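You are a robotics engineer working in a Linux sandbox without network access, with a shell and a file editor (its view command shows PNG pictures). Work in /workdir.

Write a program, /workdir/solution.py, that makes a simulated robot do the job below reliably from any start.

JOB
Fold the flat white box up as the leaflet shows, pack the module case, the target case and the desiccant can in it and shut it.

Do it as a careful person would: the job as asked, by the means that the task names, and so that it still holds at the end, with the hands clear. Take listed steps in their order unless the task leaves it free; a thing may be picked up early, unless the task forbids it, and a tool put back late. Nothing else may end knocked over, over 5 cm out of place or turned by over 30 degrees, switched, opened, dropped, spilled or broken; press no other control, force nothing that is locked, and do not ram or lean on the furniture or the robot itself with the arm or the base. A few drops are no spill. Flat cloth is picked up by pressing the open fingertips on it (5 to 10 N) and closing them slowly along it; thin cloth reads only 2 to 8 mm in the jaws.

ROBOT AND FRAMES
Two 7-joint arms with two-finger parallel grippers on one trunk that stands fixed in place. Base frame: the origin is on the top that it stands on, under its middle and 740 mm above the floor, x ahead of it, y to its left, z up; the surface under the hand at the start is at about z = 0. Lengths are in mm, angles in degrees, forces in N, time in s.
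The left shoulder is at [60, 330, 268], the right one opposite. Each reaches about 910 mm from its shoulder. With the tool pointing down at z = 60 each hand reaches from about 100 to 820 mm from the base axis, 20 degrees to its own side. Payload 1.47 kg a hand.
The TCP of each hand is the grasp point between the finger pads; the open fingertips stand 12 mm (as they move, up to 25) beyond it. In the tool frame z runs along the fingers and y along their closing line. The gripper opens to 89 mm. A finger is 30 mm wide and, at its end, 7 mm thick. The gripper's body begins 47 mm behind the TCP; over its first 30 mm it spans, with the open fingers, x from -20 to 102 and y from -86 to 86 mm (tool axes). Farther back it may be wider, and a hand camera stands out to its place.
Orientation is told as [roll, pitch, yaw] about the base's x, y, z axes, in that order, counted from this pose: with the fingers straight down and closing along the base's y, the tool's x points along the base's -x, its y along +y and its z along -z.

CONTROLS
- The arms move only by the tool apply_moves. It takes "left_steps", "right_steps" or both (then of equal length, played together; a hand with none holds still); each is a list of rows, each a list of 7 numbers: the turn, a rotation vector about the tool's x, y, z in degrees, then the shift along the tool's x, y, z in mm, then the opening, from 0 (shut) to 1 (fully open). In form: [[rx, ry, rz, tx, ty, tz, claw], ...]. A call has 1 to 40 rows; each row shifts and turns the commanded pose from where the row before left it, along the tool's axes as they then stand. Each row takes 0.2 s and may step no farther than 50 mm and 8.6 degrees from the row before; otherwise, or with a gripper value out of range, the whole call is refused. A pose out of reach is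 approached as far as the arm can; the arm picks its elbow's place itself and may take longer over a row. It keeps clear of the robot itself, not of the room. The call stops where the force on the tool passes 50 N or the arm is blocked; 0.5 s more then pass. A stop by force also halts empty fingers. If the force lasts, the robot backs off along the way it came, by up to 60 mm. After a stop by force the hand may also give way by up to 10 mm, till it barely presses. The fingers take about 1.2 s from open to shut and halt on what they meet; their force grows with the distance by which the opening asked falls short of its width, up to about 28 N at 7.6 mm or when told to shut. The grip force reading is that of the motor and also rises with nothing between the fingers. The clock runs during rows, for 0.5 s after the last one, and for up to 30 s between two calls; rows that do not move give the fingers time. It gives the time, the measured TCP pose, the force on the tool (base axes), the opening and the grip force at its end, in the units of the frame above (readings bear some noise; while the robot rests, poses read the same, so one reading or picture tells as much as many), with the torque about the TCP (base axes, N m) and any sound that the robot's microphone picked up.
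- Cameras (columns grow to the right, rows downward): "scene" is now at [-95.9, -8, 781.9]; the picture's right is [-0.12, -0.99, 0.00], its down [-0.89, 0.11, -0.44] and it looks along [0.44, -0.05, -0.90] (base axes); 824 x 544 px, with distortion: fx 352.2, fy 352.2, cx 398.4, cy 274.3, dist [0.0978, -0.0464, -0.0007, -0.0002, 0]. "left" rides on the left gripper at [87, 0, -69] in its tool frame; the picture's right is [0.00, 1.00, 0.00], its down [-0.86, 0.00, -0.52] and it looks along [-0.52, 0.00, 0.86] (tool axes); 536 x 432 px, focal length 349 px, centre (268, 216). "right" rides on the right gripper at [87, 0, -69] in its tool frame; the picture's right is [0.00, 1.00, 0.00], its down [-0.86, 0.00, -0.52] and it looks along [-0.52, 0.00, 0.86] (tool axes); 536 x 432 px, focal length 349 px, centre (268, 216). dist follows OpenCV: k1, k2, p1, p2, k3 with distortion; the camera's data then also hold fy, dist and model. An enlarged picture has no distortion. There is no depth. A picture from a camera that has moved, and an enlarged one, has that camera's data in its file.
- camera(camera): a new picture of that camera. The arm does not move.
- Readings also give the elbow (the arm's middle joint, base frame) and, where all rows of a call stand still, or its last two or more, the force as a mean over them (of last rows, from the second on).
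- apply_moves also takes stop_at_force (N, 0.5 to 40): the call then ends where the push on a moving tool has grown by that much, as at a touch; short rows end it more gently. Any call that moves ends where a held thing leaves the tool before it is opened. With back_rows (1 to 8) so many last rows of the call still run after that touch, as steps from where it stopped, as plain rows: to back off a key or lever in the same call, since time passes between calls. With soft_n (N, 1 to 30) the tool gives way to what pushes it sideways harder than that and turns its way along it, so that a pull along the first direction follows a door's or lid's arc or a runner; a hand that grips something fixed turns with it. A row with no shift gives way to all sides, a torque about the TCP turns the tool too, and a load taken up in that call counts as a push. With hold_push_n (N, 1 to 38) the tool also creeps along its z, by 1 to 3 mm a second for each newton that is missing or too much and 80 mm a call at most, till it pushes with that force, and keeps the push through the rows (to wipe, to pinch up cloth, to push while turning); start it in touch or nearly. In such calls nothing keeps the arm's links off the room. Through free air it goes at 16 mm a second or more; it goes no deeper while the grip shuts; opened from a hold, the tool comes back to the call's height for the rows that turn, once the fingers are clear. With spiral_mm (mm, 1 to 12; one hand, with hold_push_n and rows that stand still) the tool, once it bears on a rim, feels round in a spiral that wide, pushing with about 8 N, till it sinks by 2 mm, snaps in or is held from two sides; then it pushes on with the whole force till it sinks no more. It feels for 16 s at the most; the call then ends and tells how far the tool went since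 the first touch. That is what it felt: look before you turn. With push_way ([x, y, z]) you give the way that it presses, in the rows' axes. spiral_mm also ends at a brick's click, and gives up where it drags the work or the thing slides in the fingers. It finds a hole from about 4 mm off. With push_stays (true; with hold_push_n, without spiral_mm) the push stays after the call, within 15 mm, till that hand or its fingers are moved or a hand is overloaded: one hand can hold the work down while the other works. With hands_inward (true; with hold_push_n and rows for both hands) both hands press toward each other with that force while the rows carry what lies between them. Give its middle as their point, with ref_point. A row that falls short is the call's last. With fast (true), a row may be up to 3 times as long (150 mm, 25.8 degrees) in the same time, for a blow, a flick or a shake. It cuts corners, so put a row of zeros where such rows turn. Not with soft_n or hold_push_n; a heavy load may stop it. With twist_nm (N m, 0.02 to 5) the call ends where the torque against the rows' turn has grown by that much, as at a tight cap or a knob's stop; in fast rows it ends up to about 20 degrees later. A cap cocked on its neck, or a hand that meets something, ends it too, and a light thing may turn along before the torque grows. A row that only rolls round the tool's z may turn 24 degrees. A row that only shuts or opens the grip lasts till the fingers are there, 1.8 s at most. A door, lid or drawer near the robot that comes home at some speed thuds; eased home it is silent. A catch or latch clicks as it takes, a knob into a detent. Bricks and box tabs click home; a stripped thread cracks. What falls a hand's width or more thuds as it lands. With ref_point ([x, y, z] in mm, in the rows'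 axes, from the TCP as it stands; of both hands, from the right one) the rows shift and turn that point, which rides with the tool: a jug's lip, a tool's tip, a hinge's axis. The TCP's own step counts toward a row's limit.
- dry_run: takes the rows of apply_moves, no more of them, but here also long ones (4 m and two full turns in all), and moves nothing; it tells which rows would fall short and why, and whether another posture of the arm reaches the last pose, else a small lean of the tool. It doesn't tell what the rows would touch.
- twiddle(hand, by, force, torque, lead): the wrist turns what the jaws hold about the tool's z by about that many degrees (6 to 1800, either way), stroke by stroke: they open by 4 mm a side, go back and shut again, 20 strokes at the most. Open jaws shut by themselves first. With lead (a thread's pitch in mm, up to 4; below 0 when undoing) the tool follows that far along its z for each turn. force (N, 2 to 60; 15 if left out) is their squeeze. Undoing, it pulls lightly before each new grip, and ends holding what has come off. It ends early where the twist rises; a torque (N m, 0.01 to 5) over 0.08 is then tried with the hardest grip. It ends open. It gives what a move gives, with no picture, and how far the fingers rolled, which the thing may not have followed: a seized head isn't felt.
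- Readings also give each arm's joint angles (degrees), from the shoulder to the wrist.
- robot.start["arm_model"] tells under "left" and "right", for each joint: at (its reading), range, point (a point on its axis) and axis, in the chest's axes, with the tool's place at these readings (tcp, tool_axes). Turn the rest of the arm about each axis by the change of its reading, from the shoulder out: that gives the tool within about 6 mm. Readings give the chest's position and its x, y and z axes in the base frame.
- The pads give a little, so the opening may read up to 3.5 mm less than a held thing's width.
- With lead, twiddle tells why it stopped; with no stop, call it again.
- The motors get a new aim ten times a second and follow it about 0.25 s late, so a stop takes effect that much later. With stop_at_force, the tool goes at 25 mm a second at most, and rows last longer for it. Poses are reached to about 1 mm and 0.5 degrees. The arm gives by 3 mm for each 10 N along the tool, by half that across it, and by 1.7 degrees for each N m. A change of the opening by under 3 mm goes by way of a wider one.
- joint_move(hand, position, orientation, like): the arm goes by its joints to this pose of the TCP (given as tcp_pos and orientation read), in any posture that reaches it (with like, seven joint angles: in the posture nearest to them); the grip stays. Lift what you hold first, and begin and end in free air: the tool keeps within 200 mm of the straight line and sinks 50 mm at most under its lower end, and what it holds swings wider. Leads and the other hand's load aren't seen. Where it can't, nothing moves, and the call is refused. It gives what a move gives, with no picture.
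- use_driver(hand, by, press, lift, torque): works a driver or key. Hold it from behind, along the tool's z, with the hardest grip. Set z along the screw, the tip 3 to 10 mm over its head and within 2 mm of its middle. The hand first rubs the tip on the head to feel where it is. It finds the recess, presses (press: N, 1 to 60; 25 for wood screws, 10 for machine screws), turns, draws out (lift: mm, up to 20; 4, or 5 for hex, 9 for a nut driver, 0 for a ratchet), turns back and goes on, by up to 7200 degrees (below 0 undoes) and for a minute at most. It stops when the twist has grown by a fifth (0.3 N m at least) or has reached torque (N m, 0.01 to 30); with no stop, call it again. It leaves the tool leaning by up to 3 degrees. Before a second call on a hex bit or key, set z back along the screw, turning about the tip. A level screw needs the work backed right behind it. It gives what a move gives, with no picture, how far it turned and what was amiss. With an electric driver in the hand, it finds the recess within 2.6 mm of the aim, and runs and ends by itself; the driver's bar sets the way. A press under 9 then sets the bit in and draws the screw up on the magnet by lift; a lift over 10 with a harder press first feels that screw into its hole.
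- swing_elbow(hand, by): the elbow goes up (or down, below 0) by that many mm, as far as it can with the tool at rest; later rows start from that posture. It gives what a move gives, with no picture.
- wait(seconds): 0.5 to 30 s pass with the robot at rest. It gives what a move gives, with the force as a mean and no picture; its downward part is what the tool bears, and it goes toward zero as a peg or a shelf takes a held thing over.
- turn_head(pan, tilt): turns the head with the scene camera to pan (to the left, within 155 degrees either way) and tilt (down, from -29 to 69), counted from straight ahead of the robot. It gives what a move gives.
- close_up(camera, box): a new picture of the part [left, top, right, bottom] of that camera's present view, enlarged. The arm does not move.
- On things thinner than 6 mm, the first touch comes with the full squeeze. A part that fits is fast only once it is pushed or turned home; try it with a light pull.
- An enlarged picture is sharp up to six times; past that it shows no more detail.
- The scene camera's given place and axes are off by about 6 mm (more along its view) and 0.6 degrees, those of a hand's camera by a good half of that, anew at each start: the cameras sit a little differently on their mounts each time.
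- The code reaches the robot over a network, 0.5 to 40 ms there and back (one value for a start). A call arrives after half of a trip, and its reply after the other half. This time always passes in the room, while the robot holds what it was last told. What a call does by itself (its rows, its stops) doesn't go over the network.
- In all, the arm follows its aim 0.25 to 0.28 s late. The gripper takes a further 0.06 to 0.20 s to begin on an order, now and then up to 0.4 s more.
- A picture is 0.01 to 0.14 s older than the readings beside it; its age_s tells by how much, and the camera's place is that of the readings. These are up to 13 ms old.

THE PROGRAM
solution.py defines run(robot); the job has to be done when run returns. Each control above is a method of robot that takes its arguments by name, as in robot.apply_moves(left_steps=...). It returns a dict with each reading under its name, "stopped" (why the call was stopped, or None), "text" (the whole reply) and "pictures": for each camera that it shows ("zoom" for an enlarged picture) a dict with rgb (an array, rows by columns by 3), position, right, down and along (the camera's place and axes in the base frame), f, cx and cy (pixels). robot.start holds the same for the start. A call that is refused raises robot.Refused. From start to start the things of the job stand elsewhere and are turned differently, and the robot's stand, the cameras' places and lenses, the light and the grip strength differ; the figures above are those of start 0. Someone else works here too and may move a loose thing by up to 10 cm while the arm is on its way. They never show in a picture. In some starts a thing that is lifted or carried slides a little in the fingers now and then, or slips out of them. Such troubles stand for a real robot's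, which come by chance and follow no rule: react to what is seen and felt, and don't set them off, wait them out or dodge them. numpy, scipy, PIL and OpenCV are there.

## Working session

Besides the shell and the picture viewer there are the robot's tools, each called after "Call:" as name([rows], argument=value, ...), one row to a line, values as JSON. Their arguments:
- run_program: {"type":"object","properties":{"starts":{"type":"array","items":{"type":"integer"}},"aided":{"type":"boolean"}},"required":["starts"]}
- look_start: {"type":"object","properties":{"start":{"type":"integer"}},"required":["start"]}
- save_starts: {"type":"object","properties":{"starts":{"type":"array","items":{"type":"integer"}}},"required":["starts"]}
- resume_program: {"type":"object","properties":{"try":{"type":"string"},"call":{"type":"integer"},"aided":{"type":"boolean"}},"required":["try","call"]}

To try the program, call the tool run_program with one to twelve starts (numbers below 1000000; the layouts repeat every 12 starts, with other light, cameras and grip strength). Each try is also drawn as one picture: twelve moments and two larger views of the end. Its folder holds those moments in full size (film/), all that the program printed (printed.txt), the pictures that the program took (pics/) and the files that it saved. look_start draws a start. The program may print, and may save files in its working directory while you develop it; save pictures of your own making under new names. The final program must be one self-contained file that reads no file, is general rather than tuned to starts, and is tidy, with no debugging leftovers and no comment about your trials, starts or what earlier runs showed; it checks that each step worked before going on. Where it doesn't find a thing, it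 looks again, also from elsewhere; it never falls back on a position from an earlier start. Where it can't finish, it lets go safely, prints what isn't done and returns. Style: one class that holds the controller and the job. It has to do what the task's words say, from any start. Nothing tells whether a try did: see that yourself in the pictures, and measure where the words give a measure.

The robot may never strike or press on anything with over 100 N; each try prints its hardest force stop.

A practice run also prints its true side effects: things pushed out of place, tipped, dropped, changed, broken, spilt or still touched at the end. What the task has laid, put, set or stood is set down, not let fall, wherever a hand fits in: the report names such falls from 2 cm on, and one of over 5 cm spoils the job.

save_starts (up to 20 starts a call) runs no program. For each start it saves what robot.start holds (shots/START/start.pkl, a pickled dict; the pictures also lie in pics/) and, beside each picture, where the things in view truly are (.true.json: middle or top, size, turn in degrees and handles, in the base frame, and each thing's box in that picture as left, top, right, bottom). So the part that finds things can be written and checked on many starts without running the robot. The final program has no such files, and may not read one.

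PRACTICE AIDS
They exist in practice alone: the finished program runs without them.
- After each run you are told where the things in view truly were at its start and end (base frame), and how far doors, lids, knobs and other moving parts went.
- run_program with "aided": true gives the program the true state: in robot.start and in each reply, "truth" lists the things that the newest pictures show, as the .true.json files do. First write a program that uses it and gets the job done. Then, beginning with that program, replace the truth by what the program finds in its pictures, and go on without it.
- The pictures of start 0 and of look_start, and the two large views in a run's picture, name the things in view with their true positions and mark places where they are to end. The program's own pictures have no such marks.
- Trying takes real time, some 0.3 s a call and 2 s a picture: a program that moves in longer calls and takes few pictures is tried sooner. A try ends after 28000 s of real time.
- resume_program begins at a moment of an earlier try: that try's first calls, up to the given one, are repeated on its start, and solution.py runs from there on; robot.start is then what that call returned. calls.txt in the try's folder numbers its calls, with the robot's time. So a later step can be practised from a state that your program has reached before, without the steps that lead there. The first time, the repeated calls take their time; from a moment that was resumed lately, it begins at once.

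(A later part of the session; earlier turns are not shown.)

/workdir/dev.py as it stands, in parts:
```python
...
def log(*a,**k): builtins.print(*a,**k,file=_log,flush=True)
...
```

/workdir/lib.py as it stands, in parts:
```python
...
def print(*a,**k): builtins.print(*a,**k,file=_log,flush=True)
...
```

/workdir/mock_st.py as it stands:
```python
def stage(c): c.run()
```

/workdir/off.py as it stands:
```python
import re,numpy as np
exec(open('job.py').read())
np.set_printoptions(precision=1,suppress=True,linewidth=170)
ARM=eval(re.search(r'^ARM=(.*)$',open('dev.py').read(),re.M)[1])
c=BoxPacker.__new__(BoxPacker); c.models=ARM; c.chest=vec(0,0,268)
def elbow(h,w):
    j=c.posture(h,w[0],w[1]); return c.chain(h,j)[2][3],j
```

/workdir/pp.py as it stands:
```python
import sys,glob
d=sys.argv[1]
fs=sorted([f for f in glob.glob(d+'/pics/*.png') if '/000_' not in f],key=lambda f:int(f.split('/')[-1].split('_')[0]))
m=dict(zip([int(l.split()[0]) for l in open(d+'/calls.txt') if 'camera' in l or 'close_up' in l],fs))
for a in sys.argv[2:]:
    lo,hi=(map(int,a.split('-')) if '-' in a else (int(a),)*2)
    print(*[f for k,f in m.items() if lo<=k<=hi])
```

View /tmp/m.png

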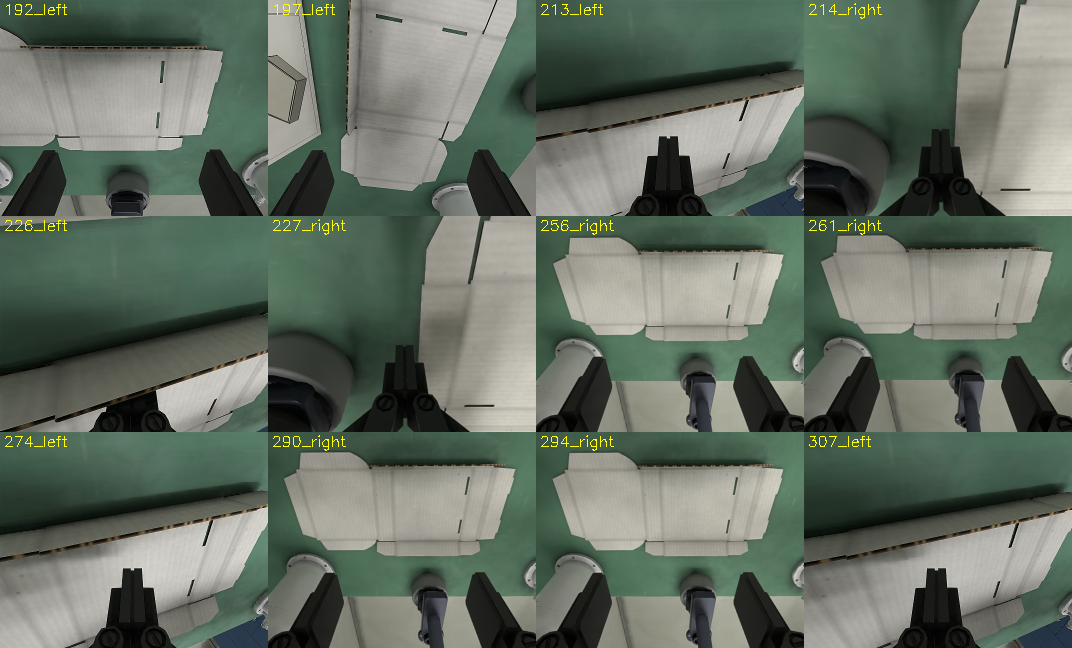

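```bash
cd /workdir && awk 'NF>4' runs/069_start72/calls.txt runs/069_start79/calls.txt | head; head -3 runs/069_start72/calls.txt; ls runs/069_start72; python3 - <<'E'
import re
for s in (72,79,80):
    L=[l.split() for l in open(f'runs/069_start{s}/calls.txt') if l[0].isdigit()]
    out=[];t0=0
    for l in L:
        if l[3] in('wait',): out.append(f"W{l[0]}@{float(l[1]):.0f}({float(l[1])-t0:.0f})")
        t0=float(l[1])
    print(s,' '.join(out))
E
cat mock.py | head -70
```

```text
1 1.2 s apply_moves
2 5.5 s joint_move
3 6.4 s apply_moves
calls.txt
film
film.png
pics
printed.txt
solution.py
72 W92@139(10) W217@336(10) W253@393(6) W259@412(6) W287@455(6) W294@474(6) W313@513(4) W322@532(2) W331@552(6) W378@620(2) W398@655(4) W423@693(4) W429@709(4) W458@759(4) W494@817(5) W521@866(4) W562@928(4) W730@1156(6)
79 W92@137(10) W216@332(10) W254@394(6) W265@418(6) W293@462(6) W300@481(6) W320@523(5) W329@538(2) W338@559(6) W420@677(6) W470@748(2) W490@784(5) W517@824(5) W523@840(5) W542@878(4) W580@938(4) W597@975(5) W635@1033(5) W846@1314(7)
80 W106@159(10) W229@354(10) W263@408(6) W269@426(6) W294@465(6) W301@484(6) W323@527(5) W332@543(2) W340@562(6) W390@633(2) W410@668(4) W439@710(4) W445@726(4) W461@762(4) W494@817(4) W511@857(4) W547@914(4) W712@1141(7)
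from off import *
from see0 import truth
import pickle,sys,inspect
def jac(c,h,q):
    tcp,now,P,H=c.chain(h,q); return tcp,now,P,np.vstack([np.cross(H,tcp-P).T,300*H.T])
def ik(c,h,q,place,axes):
    q=q.copy()
    for _ in range(6):
        tcp,now,P,J=jac(c,h,q); e=np.r_[place-tcp,300*Rotation.from_matrix(axes@now.T).as_rotvec()]
        d=np.degrees(J.T@np.linalg.solve(J@J.T+25*np.eye(6),e)); q+=d
        if abs(d).max()<1.5: break
    return q
import json,functools
@functools.cache
def leaf(k): return [t for t in list(json.load(open(f'shots/{k}/pics/000_scene.true.json')).values())[-1] if t['name']=='leaflet'][0]
def wedge(k,P):
    t=leaf(k); q=(P-vec(*t['centre'][:2],0))@turn('z',t['yaw']+90); u=q[:,0]+96.5
    return np.max([abs(q[:,1])-210,-u*.886+q[:,2]*.464,q[:,2]-265,u-193],axis=0)
class Fake:
    def swing_elbow(s,hand,by):
        h=hand; q=s.q[h]; z0=z=s.c.chain(h,q)[2][3][2]; s.swings+=1; s.t+=2
        for _ in range(60):
            if z>=z0+by: break
            n=np.linalg.svd(jac(s.c,h,q)[3])[2][-1]
            z2,k=max((s.c.chain(h,q+k*n)[2][3][2],k) for k in(3,-3))
            if z2<z+.03: break
            q=ik(s.c,h,q+k*n,*s.p[h]); z=s.c.chain(h,q)[2][3][2]
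        s.q[h]=q; return s.rep()
    class Refused(Exception): pass
    def __init__(s):
        s.p={'left':(vec(387,61,341),tool(0)),'right':(vec(467,-461,327),tool(0))}; s.w={h:89 for h in HANDS}; s.q={h:vec(*ARM[h]['at']) for h in HANDS}; s.swings=0; s.J3={h:[] for h in HANDS}; s.start=s.rep(); s.start.update({'arm_model':ARM,'chest position':[0,0,268]}); s.worst={}; s.t=0; s.n=0; s.B={}; s.held={}
    def rep(s):
        r=dict(stopped=None,text='heard: click')
        for h in HANDS: r.update({h+'_tcp_pos':list(s.p[h][0]),h+'_orientation':Rotation.from_matrix(s.p[h][1]@DOWN).as_euler('xyz',degrees=True),h+'_width':s.w[h],h+'_force':[0,0,30],h+'_joint angles':list(s.q[h])})
        return r
    def apply_moves(s,left_steps=None,right_steps=None,**k):
        S={h:r for h,r in zip(HANDS,(left_steps,right_steps)) if r}; s.n+=1; s.t+=.5
        where='/'.join([f.function for f in inspect.stack(0)[1:] if f.function not in('call','move','move_both','travel','<module>','attempt','<lambda>','run')][:2][::-1])
        for i in range(len(next(iter(S.values())))):
            s.t+=.2
            for h in S:
                r=vec(*S[h][i]); p,A=s.p[h]; assert np.linalg.norm(r[:3])<8.6 and np.linalg.norm(r[3:6])<50
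                s.p[h]=(p+A@r[3:6],A@Rotation.from_rotvec(r[:3],degrees=True).as_matrix()); s.w[h]=r[6]*89 if r[6]>0 or not s.held.get(h) else s.w[h]; s.held[h]=s.held.get(h) and r[6]==0
                q=ik(s.c,h,s.q[h],*s.p[h]); v=abs(q-s.q[h])[:6].max(); s.q[h]=q; s.J3[h].append(q[2])
                if s.p[h][0][2]<70 and 7-v<min(0,s.worst.get((where,h[0],'speed'),(0,))[0]): s.worst[where,h[0],'speed']=(round(7-v),s.p[h][0].round())
            if s.c.leaflet is None: continue
            for h in HANDS:
                if h in s.B and np.abs(s.B[h][0]-s.p[h][0]).max()+200*np.abs(s.B[h][1]-s.p[h][1]).max()<12: continue
                p,A=s.p[h]; w=(p,A,0); s.c.posture=lambda *a:s.q[h]; e,b=s.c.body(h,w); del s.c.posture; q=s.q[h]; s.B[h]=(p,A,b); wr=p-WRIST*A[:,2]-s.c.shoulder(h); W=s.w[h]/2
                pts=p+np.array([(102,0,-62),(-55,0,-100)]+[(x,y*q,z) for q in(1,-1) for x,y,z in((15,W+6,24),(-15,W+6,24),(0,W+13,16),(0,W+42,-50))])@A.T
                m=dict(elbow=420-e[1],J4=174-q[3],J3=55-abs(q[2]),mast=cdist(b,MAST).min()-80,stop=170-abs(q[6]),leaf=min(s.c.leaflet[cells(pts[:,:2])]+8+.5*pts[:,2]))
                hp=p+np.array([(102,y,z) for y in(-25,25) for z in(-55,-95)]+[(-55,0,-100)]+[(x,y*q,z) for q in(1,-1) for x,y,z in((15,W+6,24),(-15,W+6,24),(0,W+13,16),(20,max(55,W+42),-47),(-20,max(55,W+42),-47),(0,60,-120))]+[(*50*unit(a),z) for a in range(0,360,45) for z in(-150,-200)])@A.T
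                m['leaf']=wedge(s.c.k,hp).min()-20; m['wall']=650-hp[:,0].max()-3
                if len(s.B)==2: m['arms']=cdist(s.B['left'][2],s.B['right'][2]).min()-120
                for u,v in m.items():
                    key=(where,h[0],u)
                    if v<min(0,s.worst.get(key,(0,))[0]): s.worst[key]=(round(v),p.round())
        return s.rep()
    def wait(s,seconds): s.t+=seconds; return s.rep()
    def joint_move(s,hand,position,orientation,like): s.q[hand]=vec(*like); s.p[hand]=(vec(*position),turn('xyz',orientation)@DOWN); return s.rep()
class M(BoxPacker):
    def note(s,*a): pass
    def snapshot(s,h): return None
    def survey(s):
        for h,p,A in (("left", ASIDE, tool(PARK["left"][1])), ("right", (400, -380, 340), tool(180))): s.jump(h,vec(*p),A)
        for p in SURVEY[4::-1]: s.look_from(*p)
        V=[]
        for p in pickle.load(open(f'runs/051_start{s.k}/P.pkl','rb')):
            s.call=lambda *a,**k:{'pictures':{p['hand']:p}}; V.append(BoxPacker.snapshot(s,p['hand']))
        del s.call
```

Call:
save_starts(starts=[1000,1001,1002,1003,1004,1005,1006,1007,1008,1009,1010,1011,1012,1013,1014,1015,1016,1017,1018,1019])

```text
shots/1000: start.pkl, pics/000_scene.true.json, pics/000_right.true.json, pics/000_left.true.json
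shots/1001: start.pkl, pics/000_scene.true.json, pics/000_right.true.json, pics/000_left.true.json
shots/1002: start.pkl, pics/000_scene.true.json, pics/000_right.true.json, pics/000_left.true.json
shots/1003: start.pkl, pics/000_scene.true.json, pics/000_right.true.json, pics/000_left.true.json
shots/1004: start.pkl, pics/000_scene.true.json, pics/000_right.true.json, pics/000_left.true.json
shots/1005: start.pkl, pics/000_scene.true.json, pics/000_right.true.json, pics/000_left.true.json
shots/1006: start.pkl, pics/000_scene.true.json, pics/000_right.true.json, pics/000_left.true.json
shots/1007: start.pkl, pics/000_scene.true.json, pics/000_right.true.json, pics/000_left.true.json
shots/1008: start.pkl, pics/000_scene.true.json, pics/000_right.true.json, pics/000_left.true.json
shots/1009: start.pkl, pics/000_scene.true.json, pics/000_right.true.json, pics/000_left.true.json
shots/1010: start.pkl, pics/000_scene.true.json, pics/000_right.true.json, pics/000_left.true.json
shots/1011: start.pkl, pics/000_scene.true.json, pics/000_right.true.json, pics/000_left.true.json
shots/1012: start.pkl, pics/000_scene.true.json, pics/000_right.true.json, pics/000_left.true.json
shots/1013: start.pkl, pics/000_scene.true.json, pics/000_right.true.json, pics/000_left.true.json
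shots/1014: start.pkl, pics/000_scene.true.json, pics/000_right.true.json, pics/000_left.true.json
shots/1015: start.pkl, pics/000_scene.true.json, pics/000_right.true.json, pics/000_left.true.json
shots/1016: start.pkl, pics/000_scene.true.json, pics/000_right.true.json, pics/000_left.true.json
shots/1017: start.pkl, pics/000_scene.true.json, pics/000_right.true.json, pics/000_left.true.json
shots/1018: start.pkl, pics/000_scene.true.json, pics/000_right.true.json, pics/000_left.true.json
shots/1019: start.pkl, pics/000_scene.true.json, pics/000_right.true.json, pics/000_left.true.json
```

Call:
save_starts(starts=[1020,1021,1022,1023,1024,1025,1026,1027,1028,1029,1030,1031,1032,1033,1034,1035,1036,1037,1038,1039])

```text
shots/1020: start.pkl, pics/000_scene.true.json, pics/000_right.true.json, pics/000_left.true.json
shots/1021: start.pkl, pics/000_scene.true.json, pics/000_right.true.json, pics/000_left.true.json
shots/1022: start.pkl, pics/000_scene.true.json, pics/000_right.true.json, pics/000_left.true.json
shots/1023: start.pkl, pics/000_scene.true.json, pics/000_right.true.json, pics/000_left.true.json
shots/1024: start.pkl, pics/000_scene.true.json, pics/000_right.true.json, pics/000_left.true.json
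shots/1025: start.pkl, pics/000_scene.true.json, pics/000_right.true.json, pics/000_left.true.json
shots/1026: start.pkl, pics/000_scene.true.json, pics/000_right.true.json, pics/000_left.true.json
shots/1027: start.pkl, pics/000_scene.true.json, pics/000_right.true.json, pics/000_left.true.json
shots/1028: start.pkl, pics/000_scene.true.json, pics/000_right.true.json, pics/000_left.true.json
shots/1029: start.pkl, pics/000_scene.true.json, pics/000_right.true.json, pics/000_left.true.json
shots/1030: start.pkl, pics/000_scene.true.json, pics/000_right.true.json, pics/000_left.true.json
shots/1031: start.pkl, pics/000_scene.true.json, pics/000_right.true.json, pics/000_left.true.json
shots/1032: start.pkl, pics/000_scene.true.json, pics/000_right.true.json, pics/000_left.true.json
shots/1033: start.pkl, pics/000_scene.true.json, pics/000_right.true.json, pics/000_left.true.json
shots/1034: start.pkl, pics/000_scene.true.json, pics/000_right.true.json, pics/000_left.true.json
shots/1035: start.pkl, pics/000_scene.true.json, pics/000_right.true.json, pics/000_left.true.json
shots/1036: start.pkl, pics/000_scene.true.json, pics/000_right.true.json, pics/000_left.true.json
shots/1037: start.pkl, pics/000_scene.true.json, pics/000_right.true.json, pics/000_left.true.json
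shots/1038: start.pkl, pics/000_scene.true.json, pics/000_right.true.json, pics/000_left.true.json
shots/1039: start.pkl, pics/000_scene.true.json, pics/000_right.true.json, pics/000_left.true.json
```

Call:
save_starts(starts=[1040,1041,1042,1043,1044,1045,1046,1047,1048,1049,1050,1051,1052,1053,1054,1055,1056,1057,1058,1059])

```text
shots/1040: start.pkl, pics/000_scene.true.json, pics/000_right.true.json, pics/000_left.true.json
shots/1041: start.pkl, pics/000_scene.true.json, pics/000_right.true.json, pics/000_left.true.json
shots/1042: start.pkl, pics/000_scene.true.json, pics/000_right.true.json, pics/000_left.true.json
shots/1043: start.pkl, pics/000_scene.true.json, pics/000_right.true.json, pics/000_left.true.json
shots/1044: start.pkl, pics/000_scene.true.json, pics/000_right.true.json, pics/000_left.true.json
shots/1045: start.pkl, pics/000_scene.true.json, pics/000_right.true.json, pics/000_left.true.json
shots/1046: start.pkl, pics/000_scene.true.json, pics/000_right.true.json, pics/000_left.true.json
shots/1047: start.pkl, pics/000_scene.true.json, pics/000_right.true.json, pics/000_left.true.json
shots/1048: start.pkl, pics/000_scene.true.json, pics/000_right.true.json, pics/000_left.true.json
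shots/1049: start.pkl, pics/000_scene.true.json, pics/000_right.true.json, pics/000_left.true.json
shots/1050: start.pkl, pics/000_scene.true.json, pics/000_right.true.json, pics/000_left.true.json
shots/1051: start.pkl, pics/000_scene.true.json, pics/000_right.true.json, pics/000_left.true.json
shots/1052: start.pkl, pics/000_scene.true.json, pics/000_right.true.json, pics/000_left.true.json
shots/1053: start.pkl, pics/000_scene.true.json, pics/000_right.true.json, pics/000_left.true.json
shots/1054: start.pkl, pics/000_scene.true.json, pics/000_right.true.json, pics/000_left.true.json
shots/1055: start.pkl, pics/000_scene.true.json, pics/000_right.true.json, pics/000_left.true.json
shots/1056: start.pkl, pics/000_scene.true.json, pics/000_right.true.json, pics/000_left.true.json
shots/1057: start.pkl, pics/000_scene.true.json, pics/000_right.true.json, pics/000_left.true.json
shots/1058: start.pkl, pics/000_scene.true.json, pics/000_right.true.json, pics/000_left.true.json
shots/1059: start.pkl, pics/000_scene.true.json, pics/000_right.true.json, pics/000_left.true.json
```

Call:
save_starts(starts=[1060,1061,1062,1063,1064,1065,1066,1067,1068,1069,1070,1071,1072,1073,1074,1075,1076,1077,1078,1079])

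```text
shots/1060: start.pkl, pics/000_scene.true.json, pics/000_right.true.json, pics/000_left.true.json
shots/1061: start.pkl, pics/000_scene.true.json, pics/000_right.true.json, pics/000_left.true.json
shots/1062: start.pkl, pics/000_scene.true.json, pics/000_right.true.json, pics/000_left.true.json
shots/1063: start.pkl, pics/000_scene.true.json, pics/000_right.true.json, pics/000_left.true.json
shots/1064: start.pkl, pics/000_scene.true.json, pics/000_right.true.json, pics/000_left.true.json
shots/1065: start.pkl, pics/000_scene.true.json, pics/000_right.true.json, pics/000_left.true.json
shots/1066: start.pkl, pics/000_scene.true.json, pics/000_right.true.json, pics/000_left.true.json
shots/1067: start.pkl, pics/000_scene.true.json, pics/000_right.true.json, pics/000_left.true.json
shots/1068: start.pkl, pics/000_scene.true.json, pics/000_right.true.json, pics/000_left.true.json
shots/1069: start.pkl, pics/000_scene.true.json, pics/000_right.true.json, pics/000_left.true.json
shots/1070: start.pkl, pics/000_scene.true.json, pics/000_right.true.json, pics/000_left.true.json
shots/1071: start.pkl, pics/000_scene.true.json, pics/000_right.true.json, pics/000_left.true.json
shots/1072: start.pkl, pics/000_scene.true.json, pics/000_right.true.json, pics/000_left.true.json
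shots/1073: start.pkl, pics/000_scene.true.json, pics/000_right.true.json, pics/000_left.true.json
shots/1074: start.pkl, pics/000_scene.true.json, pics/000_right.true.json, pics/000_left.true.json
shots/1075: start.pkl, pics/000_scene.true.json, pics/000_right.true.json, pics/000_left.true.json
shots/1076: start.pkl, pics/000_scene.true.json, pics/000_right.true.json, pics/000_left.true.json
shots/1077: start.pkl, pics/000_scene.true.json, pics/000_right.true.json, pics/000_left.true.json
shots/1078: start.pkl, pics/000_scene.true.json, pics/000_right.true.json, pics/000_left.true.json
shots/1079: start.pkl, pics/000_scene.true.json, pics/000_right.true.json, pics/000_left.true.json
```

```bash
cd /workdir && cat off.py | head -30; cat > cast.py <<'E'
import glob,cv2,numpy as np,re
rows=[];seen=set()
for f in sorted(glob.glob('runs/*/pics/000_[lr]*.png')+glob.glob('shots/*/pics/000_[lr]*.png'))[::-1]:
    k=int(re.search(r'(\d+)/pics',f)[1]); h=f.split('_')[-1][0]
    if (k,h) in seen: continue
    seen.add((k,h))
    im=cv2.GaussianBlur(np.float32(cv2.imread(f)[...,::-1]),(0,0),1.5)+4
    m=im.min(2); W=np.median(im[m>=np.percentile(m,98)],axis=0)
    r,g,b=cv2.split(im); G=np.log(g*g/(r*b)); ok=g>40
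    M=np.median(im[ok&(G>0.75*np.percentile(G[ok],97))],axis=0)
    rows.append((k,h,*W,*M))
A=np.array([r[2:] for r in rows]); print(len(A))
L=np.log(A)
feat={'W r/g':L[:,0]-L[:,1],'W b/g':L[:,2]-L[:,1],'W G':2*L[:,1]-L[:,0]-L[:,2],'M r/g':L[:,3]-L[:,4],'M b/g':L[:,5]-L[:,4],'M G':2*L[:,4]-L[:,3]-L[:,5],'rel r/g':L[:,3]-L[:,4]-L[:,0]+L[:,1],'rel b/g':L[:,5]-L[:,4]-L[:,2]+L[:,1],'Mg':A[:,4],'Wg':A[:,1]}
for n,v in feat.items():
    o=np.argsort(v); print(f'{n:8}',np.percentile(v,[0,2,10,50,90,98,100]).round(2),[f'{rows[i][0]}{rows[i][1]}' for i in (*o[:3],*o[-3:])])
E
python3 cast.py
```

```text
import re,numpy as np
exec(open('job.py').read())
np.set_printoptions(precision=1,suppress=True,linewidth=170)
ARM=eval(re.search(r'^ARM=(.*)$',open('dev.py').read(),re.M)[1])
c=BoxPacker.__new__(BoxPacker); c.models=ARM; c.chest=vec(0,0,268)
def elbow(h,w):
    j=c.posture(h,w[0],w[1]); return c.chain(h,j)[2][3],j
322
W r/g    [-0.08 -0.05 -0.02  0.02  0.07  0.09  0.3 ] ['1079l', '14l', '1077r', '1069r', '38r', '78r']
W b/g    [-0.21 -0.16 -0.13 -0.09 -0.04 -0.01  0.01] ['78r', '1065l', '1060l', '24r', '1039r', '1058r']
W G      [-0.09  0.01  0.03  0.07  0.1   0.12  0.14] ['78r', '49r', '1049r', '58r', '1048l', '76l']
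M r/g    [-0.44 -0.41 -0.37 -0.32 -0.27 -0.22  0.1 ] ['14l', '1079l', '25r', '25l', '6l', '30l']
M b/g    [-0.41 -0.32 -0.29 -0.25 -0.19 -0.16 -0.12] ['78r', '1065l', '1060l', '1079l', '6l', '25l']
M G      [0.1  0.49 0.52 0.57 0.61 0.63 0.67] ['6l', '30l', '25l', '76l', '1032l', '25r']
rel r/g  [-0.38 -0.37 -0.36 -0.34 -0.33 -0.32  0.01] ['1009r', '1071r', '15r', '66l', '6l', '30l']
rel b/g  [-0.22 -0.2  -0.18 -0.15 -0.13 -0.12 -0.03] ['81r', '1004r', '33r', '25l', '66l', '6l']
Mg       [ 63.14  77.78  85.21  99.8  117.74 133.24 146.62] ['34l', '54l', '11l', '6l', '1068r', '24r']
Wg       [115.9  130.62 144.68 169.09 199.39 219.92 240.46] ['1043r', '11l', '1002r', '1022l', '68r', '1051l']
```

```bash
cd /workdir && cat > cast2.py <<'E'
import glob,cv2,numpy as np,re
rows=[];seen=set();F=[]
for f in sorted(glob.glob('runs/*/pics/000_*.png')+glob.glob('shots/*/pics/000_*.png'))[::-1]:
    k=int(re.search(r'(\d+)/pics',f)[1]); h=f.split('_')[-1][0]
    if (k,h) in seen: continue
    seen.add((k,h))
    im=np.float32(cv2.imread(f)[...,::-1]); g=im[...,1]
    noise=np.median(np.abs(g-cv2.GaussianBlur(g,(0,0),1.2)))*1.48
    def gr(s):
        b=cv2.GaussianBlur(g,(0,0),s); return np.percentile(np.hypot(cv2.Sobel(b,-1,1,0),cv2.Sobel(b,-1,0,1)),99.8)
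    bl=cv2.GaussianBlur(im,(0,0),1.5)+4;m=bl.min(2); W=np.median(bl[m>=np.percentile(m,98)],axis=0)
    rows.append((k,h,noise,gr(.7)/gr(2.5),(g>250).mean(),np.percentile(g,2),g.mean(),np.log(W[0]/W[1]),np.log(W[2]/W[1])))
for sel in ('lr','s'):
  R=[r for r in rows if r[1] in sel]; A=np.array([r[2:] for r in R])
  for n,v in zip(('noise','sharp','sat','black','mean','r/g','b/g'),A.T):
    o=np.argsort(v); print(f'{n:8}',np.percentile(v,[0,1,10,50,90,99,100]).round(2),[f'{R[i][0]}{R[i][1]}' for i in (*o[:3],*o[-3:])])
E
python3 cast2.py; cat runs/069_start78/pics/009_right.json
```

```text
noise    [0.72 0.74 0.79 0.89 1.03 1.18 1.21] ['58r', '69r', '1053r', '1040l', '1019l', '1054l']
sharp    [1.79 1.88 2.03 2.37 2.77 3.09 3.21] ['1013r', '69r', '1004l', '6l', '1027l', '1043l']
sat      [0.   0.   0.   0.   0.   0.01 0.01] ['83l', '72l', '71r', '1051r', '68r', '24r']
black    [ 8.   10.   13.   18.   25.   30.79 37.  ] ['1058l', '54l', '80l', '1051l', '1031l', '1051r']
mean     [ 76.17  79.6   90.53 104.72 124.26 139.62 164.99] ['1040r', '1043r', '1064r', '6l', '1022l', '1051l']
r/g      [-0.08 -0.06 -0.02  0.02  0.07  0.11  0.3 ] ['1079l', '14l', '1077r', '1069r', '38r', '78r']
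b/g      [-0.21 -0.18 -0.13 -0.09 -0.04 -0.    0.01] ['78r', '1065l', '1060l', '24r', '1039r', '1058r']
noise    [0.8  0.81 0.87 0.92 0.98 1.06 1.12] ['30s', '18s', '54s', '1057s', '1043s', '1033s']
sharp    [2.06 2.08 2.2  2.41 2.61 2.73 2.93] ['15s', '1000s', '1019s', '1014s', '5s', '1071s']
sat      [0.   0.   0.   0.   0.01 0.06 0.07] ['8s', '7s', '2s', '1001s', '1067s', '33s']
black    [15.  20.8 27.  39.  57.  65.4 68. ] ['1021s', '25s', '80s', '1015s', '55s', '69s']
mean     [ 97.75 100.08 110.57 126.9  145.34 160.74 165.98] ['74s', '46s', '1010s', '1051s', '28s', '1067s']
r/g      [-0.06 -0.04 -0.02  0.01  0.05  0.08  0.14] ['1058s', '1009s', '1032s', '2s', '1047s', '77s']
b/g      [-0.18 -0.11 -0.08 -0.03  0.    0.03  0.04] ['76s', '1060s', '1019s', '1039s', '1058s', '1035s']
{"position": [534.1, -441.2, 437.0], "right": [-0.0014, -1.0, 0.0008], "down": [-0.9882, 0.0014, 0.1532], "along": [-0.1532, -0.0005, -0.9882], "f": 349.3, "cx": 268.0, "cy": 216.0, "age_s": 0.03}
```

```bash
cd /workdir && python3 - <<'E'
def show(s,lo,hi,run='069'):
    L=[l.split() for l in open(f'runs/{run}_start{s}/calls.txt') if l[0].isdigit()]
    print(s,' '.join(f"{L[i][0]}:{L[i][3][:2]}{float(L[i][1])-float(L[i-1][1]):.1f}" for i in range(lo,hi)))
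show(79,337,385); show(80,339,391); show(72,330,379)
E
grep -A14 "STEP lock_front" runs/068_start67/log.txt | cut -c1-220; python3 pp.py runs/069_start79 338-400
```

```text
79 338:wa5.6 339:ap2.5 340:ap1.6 341:ap1.7 342:ap1.0 343:jo1.0 344:ca0.0 345:ca0.0 346:ap1.6 347:ap1.8 348:ap1.1 349:ap1.4 350:ap1.6 351:ap1.5 352:ap1.6 353:ap0.9 354:ap1.4 355:ap1.7 356:ap2.3 357:ap1.2 358:ap1.1 359:ap6.7 360:ap2.5 361:ap1.4 362:ap2.1 363:ap1.3 364:ap1.6 365:ap1.7 366:ap1.0 367:jo1.0 368:ap1.4 369:ap3.0 370:ap1.7 371:jo1.4 372:ap1.6 373:ap1.7 374:ap1.0 375:ca0.0 376:ap1.7 377:ap1.0 378:ca0.0 379:ap2.3 380:ap1.6 381:ap1.6 382:ap1.0 383:ca0.0 384:ca0.1 385:ap2.0
80 340:wa5.5 341:ap2.5 342:ap1.6 343:ap1.9 344:ap0.9 345:ca0.1 346:ca0.0 347:ap1.6 348:ap1.8 349:ap0.9 350:ap1.4 351:ap1.5 352:ap1.6 353:ap1.5 354:ap1.0 355:ap1.3 356:ap1.8 357:ap1.7 358:ap1.2 359:ap1.1 360:ap5.9 361:ap2.1 362:ap1.0 363:ap1.4 364:ap4.1 365:ap1.1 366:ap1.6 367:ap1.1 368:ap1.4 369:ap2.0 370:ap1.6 371:ap0.9 372:ca0.1 373:ca0.0 374:ap1.2 375:ap1.4 376:ap1.3 377:ap1.3 378:ap1.6 379:ap1.5 380:ap1.4 381:ap1.4 382:ca0.0 383:ca0.1 384:ap1.3 385:ap1.4 386:ap1.3 387:ap1.5 388:ap0.9 389:ap1.2 390:wa2.0 391:ap1.0
72 331:wa5.5 332:ap2.6 333:ap1.5 334:ap1.8 335:ap0.9 336:jo0.9 337:ca0.1 338:ca0.0 339:ap1.6 340:ap1.7 341:ap1.0 342:ap1.3 343:ap1.6 344:ap1.5 345:ap1.6 346:ap0.9 347:ap1.4 348:ap1.7 349:ap1.8 350:ap1.1 351:ap1.2 352:ap6.6 353:ap3.6 354:ap1.1 355:ap1.6 356:ap1.1 357:ap1.9 358:ap1.5 359:ap1.5 360:ap1.0 361:ca0.0 362:ca0.1 363:ap1.1 364:ap1.4 365:ap1.3 366:ap1.6 367:ap1.5 368:ap1.6 369:ap1.3 370:ca0.0 371:ca0.1 372:ap1.4 373:ap1.8 374:ap1.4 375:ap1.8 376:ap1.0 377:ap2.0 378:wa2.0 379:ap0.9
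[319 519s] STEP lock_front () | LS=77 RS=76 LF=85 RF=84 LB=84 RB=81 FW=39 WT=59 LW? RW? FL? [244, 15, 1] 0.0 0
[320 520s] pin 1 [22, 25] l at[11.3 26.3  2.9] F[-0.7  1.4 24.6] w0.0 | LS=77 RS=76 LF=85 RF=84 LB=84 RB=81 FW=39 WT=59 LW? RW? FL? [244, 15, 1] 0.0 0
[324 528s] bent l at[11.3 26.3  2.9] F[-0.8  0.5 24.4] w0.0 r at[ -0.3 -94.2  24.3] F[ 1.2 -8.1  1.7] w0.0 | LS=78 RS=78 LF=112 RF=111 LB=84 RB=81 FW=94 WT=60 LW? RW? FL? [244, 15, 1] 0.0 0
[326 536s] after r at[   0.2 -120.    15.7] F[ 0.9 -0.2  0.2] w0.0 | LS=78 RS=78 LF=85 RF=84 LB=84 RB=81 FW=53 WT=64 LW? RW? FL? [244, 16, 1] 0.0 0
[341 556s] first l at[-3.2 83.3 35.9] F[0.1 0.9 1.7] w89.2 | LS=78 RS=90 LF=85 RF=87 LB=84 RB=80 FW=52 WT=64 LW? RW? FL? [244, 16, 2] 0.0 0
[342 557s] second l at[-0.8 83.7 30.5] F[-0.8 -0.3  2.3] w78.9 | LS=92 RS=90 LF=88 RF=86 LB=84 RB=80 FW=52 WT=64 LW? RW? FL? [244, 16, 2] 0.0 0
[343 559s] held l at[-0.6 83.4 29.7] F[0.  0.6 4.6] w79.1 | LS=92 RS=90 LF=88 RF=87 LB=85 RB=80 FW=52 WT=64 LW? RW? FL? [244, 16, 2] 0.0 0
[345 566s] rolling r at[ 12.  -68.5  29.9] F[ 0.8 -2.9  8.2] w29.6 | LS=92 RS=90 LF=90 RF=90 LB=86 RB=81 FW=89 WT=99 IW=19 LW? RW? FL? [244, 16, 2] 0.0 0
[347 571s] pinched the rolled wall r at[ 11.5 -72.4   8.8] F[ 0.6 -4.5  4.2] w23.3 | LS=92 RS=91 LF=90 RF=90 LB=85 RB=81 FW=89 WT=97 IW=58 LW? RW? FL? [244, 15, 2] 0.0 0
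[362 589s] pin 5 [3, 9, 12, 18, 26, 28] l at[11.4 24.   2.9] F[-2.4  3.8 28.3] w0.0 | LS=88 RS=88 LF=90 RF=90 LB=83 RB=81 FW=89 WT=76 IW=91 LW? RW? FL? [244, 18, 1] 0.0 0
[365 591s] pull 0 r at[ 11.7 -75.7   8.9] F[ 1.9 -4.2  3.6] w10.7 | LS=88 RS=88 LF=90 RF=90 LB=83 RB=81 FW=90 WT=70 IW=108 LW? RW? FL? [244, 18, 1] 0.0 0
  <367> heard: click, click
[378 607s] located [243.1  19.9   0.3] 1.00 | RS=88 RF=90 LB=83 RB=81 WT=82 LS? LF? FW? IW? [244, 18, 2] 0.0 0
[378 607s] STEP crease_back () | RS=88 RF=90 LB=83 RB=81 WT=82 LS? LF? FW? IW? [244, 18, 2] 0.0 0
[385 616s] pinched the front wall r at[ -0.3 -77.2   7.2] F[-0.6  0.4  0.5] w9.1 | LS=88 RS=88 LF=90 RF=90 LB=83 RB=81 FW=89 WT=83 IW=98 LID? LW? RW? [244, 21, 2] 0.0 0
runs/069_start79/pics/389_left.png runs/069_start79/pics/390_right.png runs/069_start79/pics/422_right.png runs/069_start79/pics/425_right.png runs/069_start79/pics/430_left.png runs/069_start79/pics/431_right.png runs/069_start79/pics/445_right.png
```

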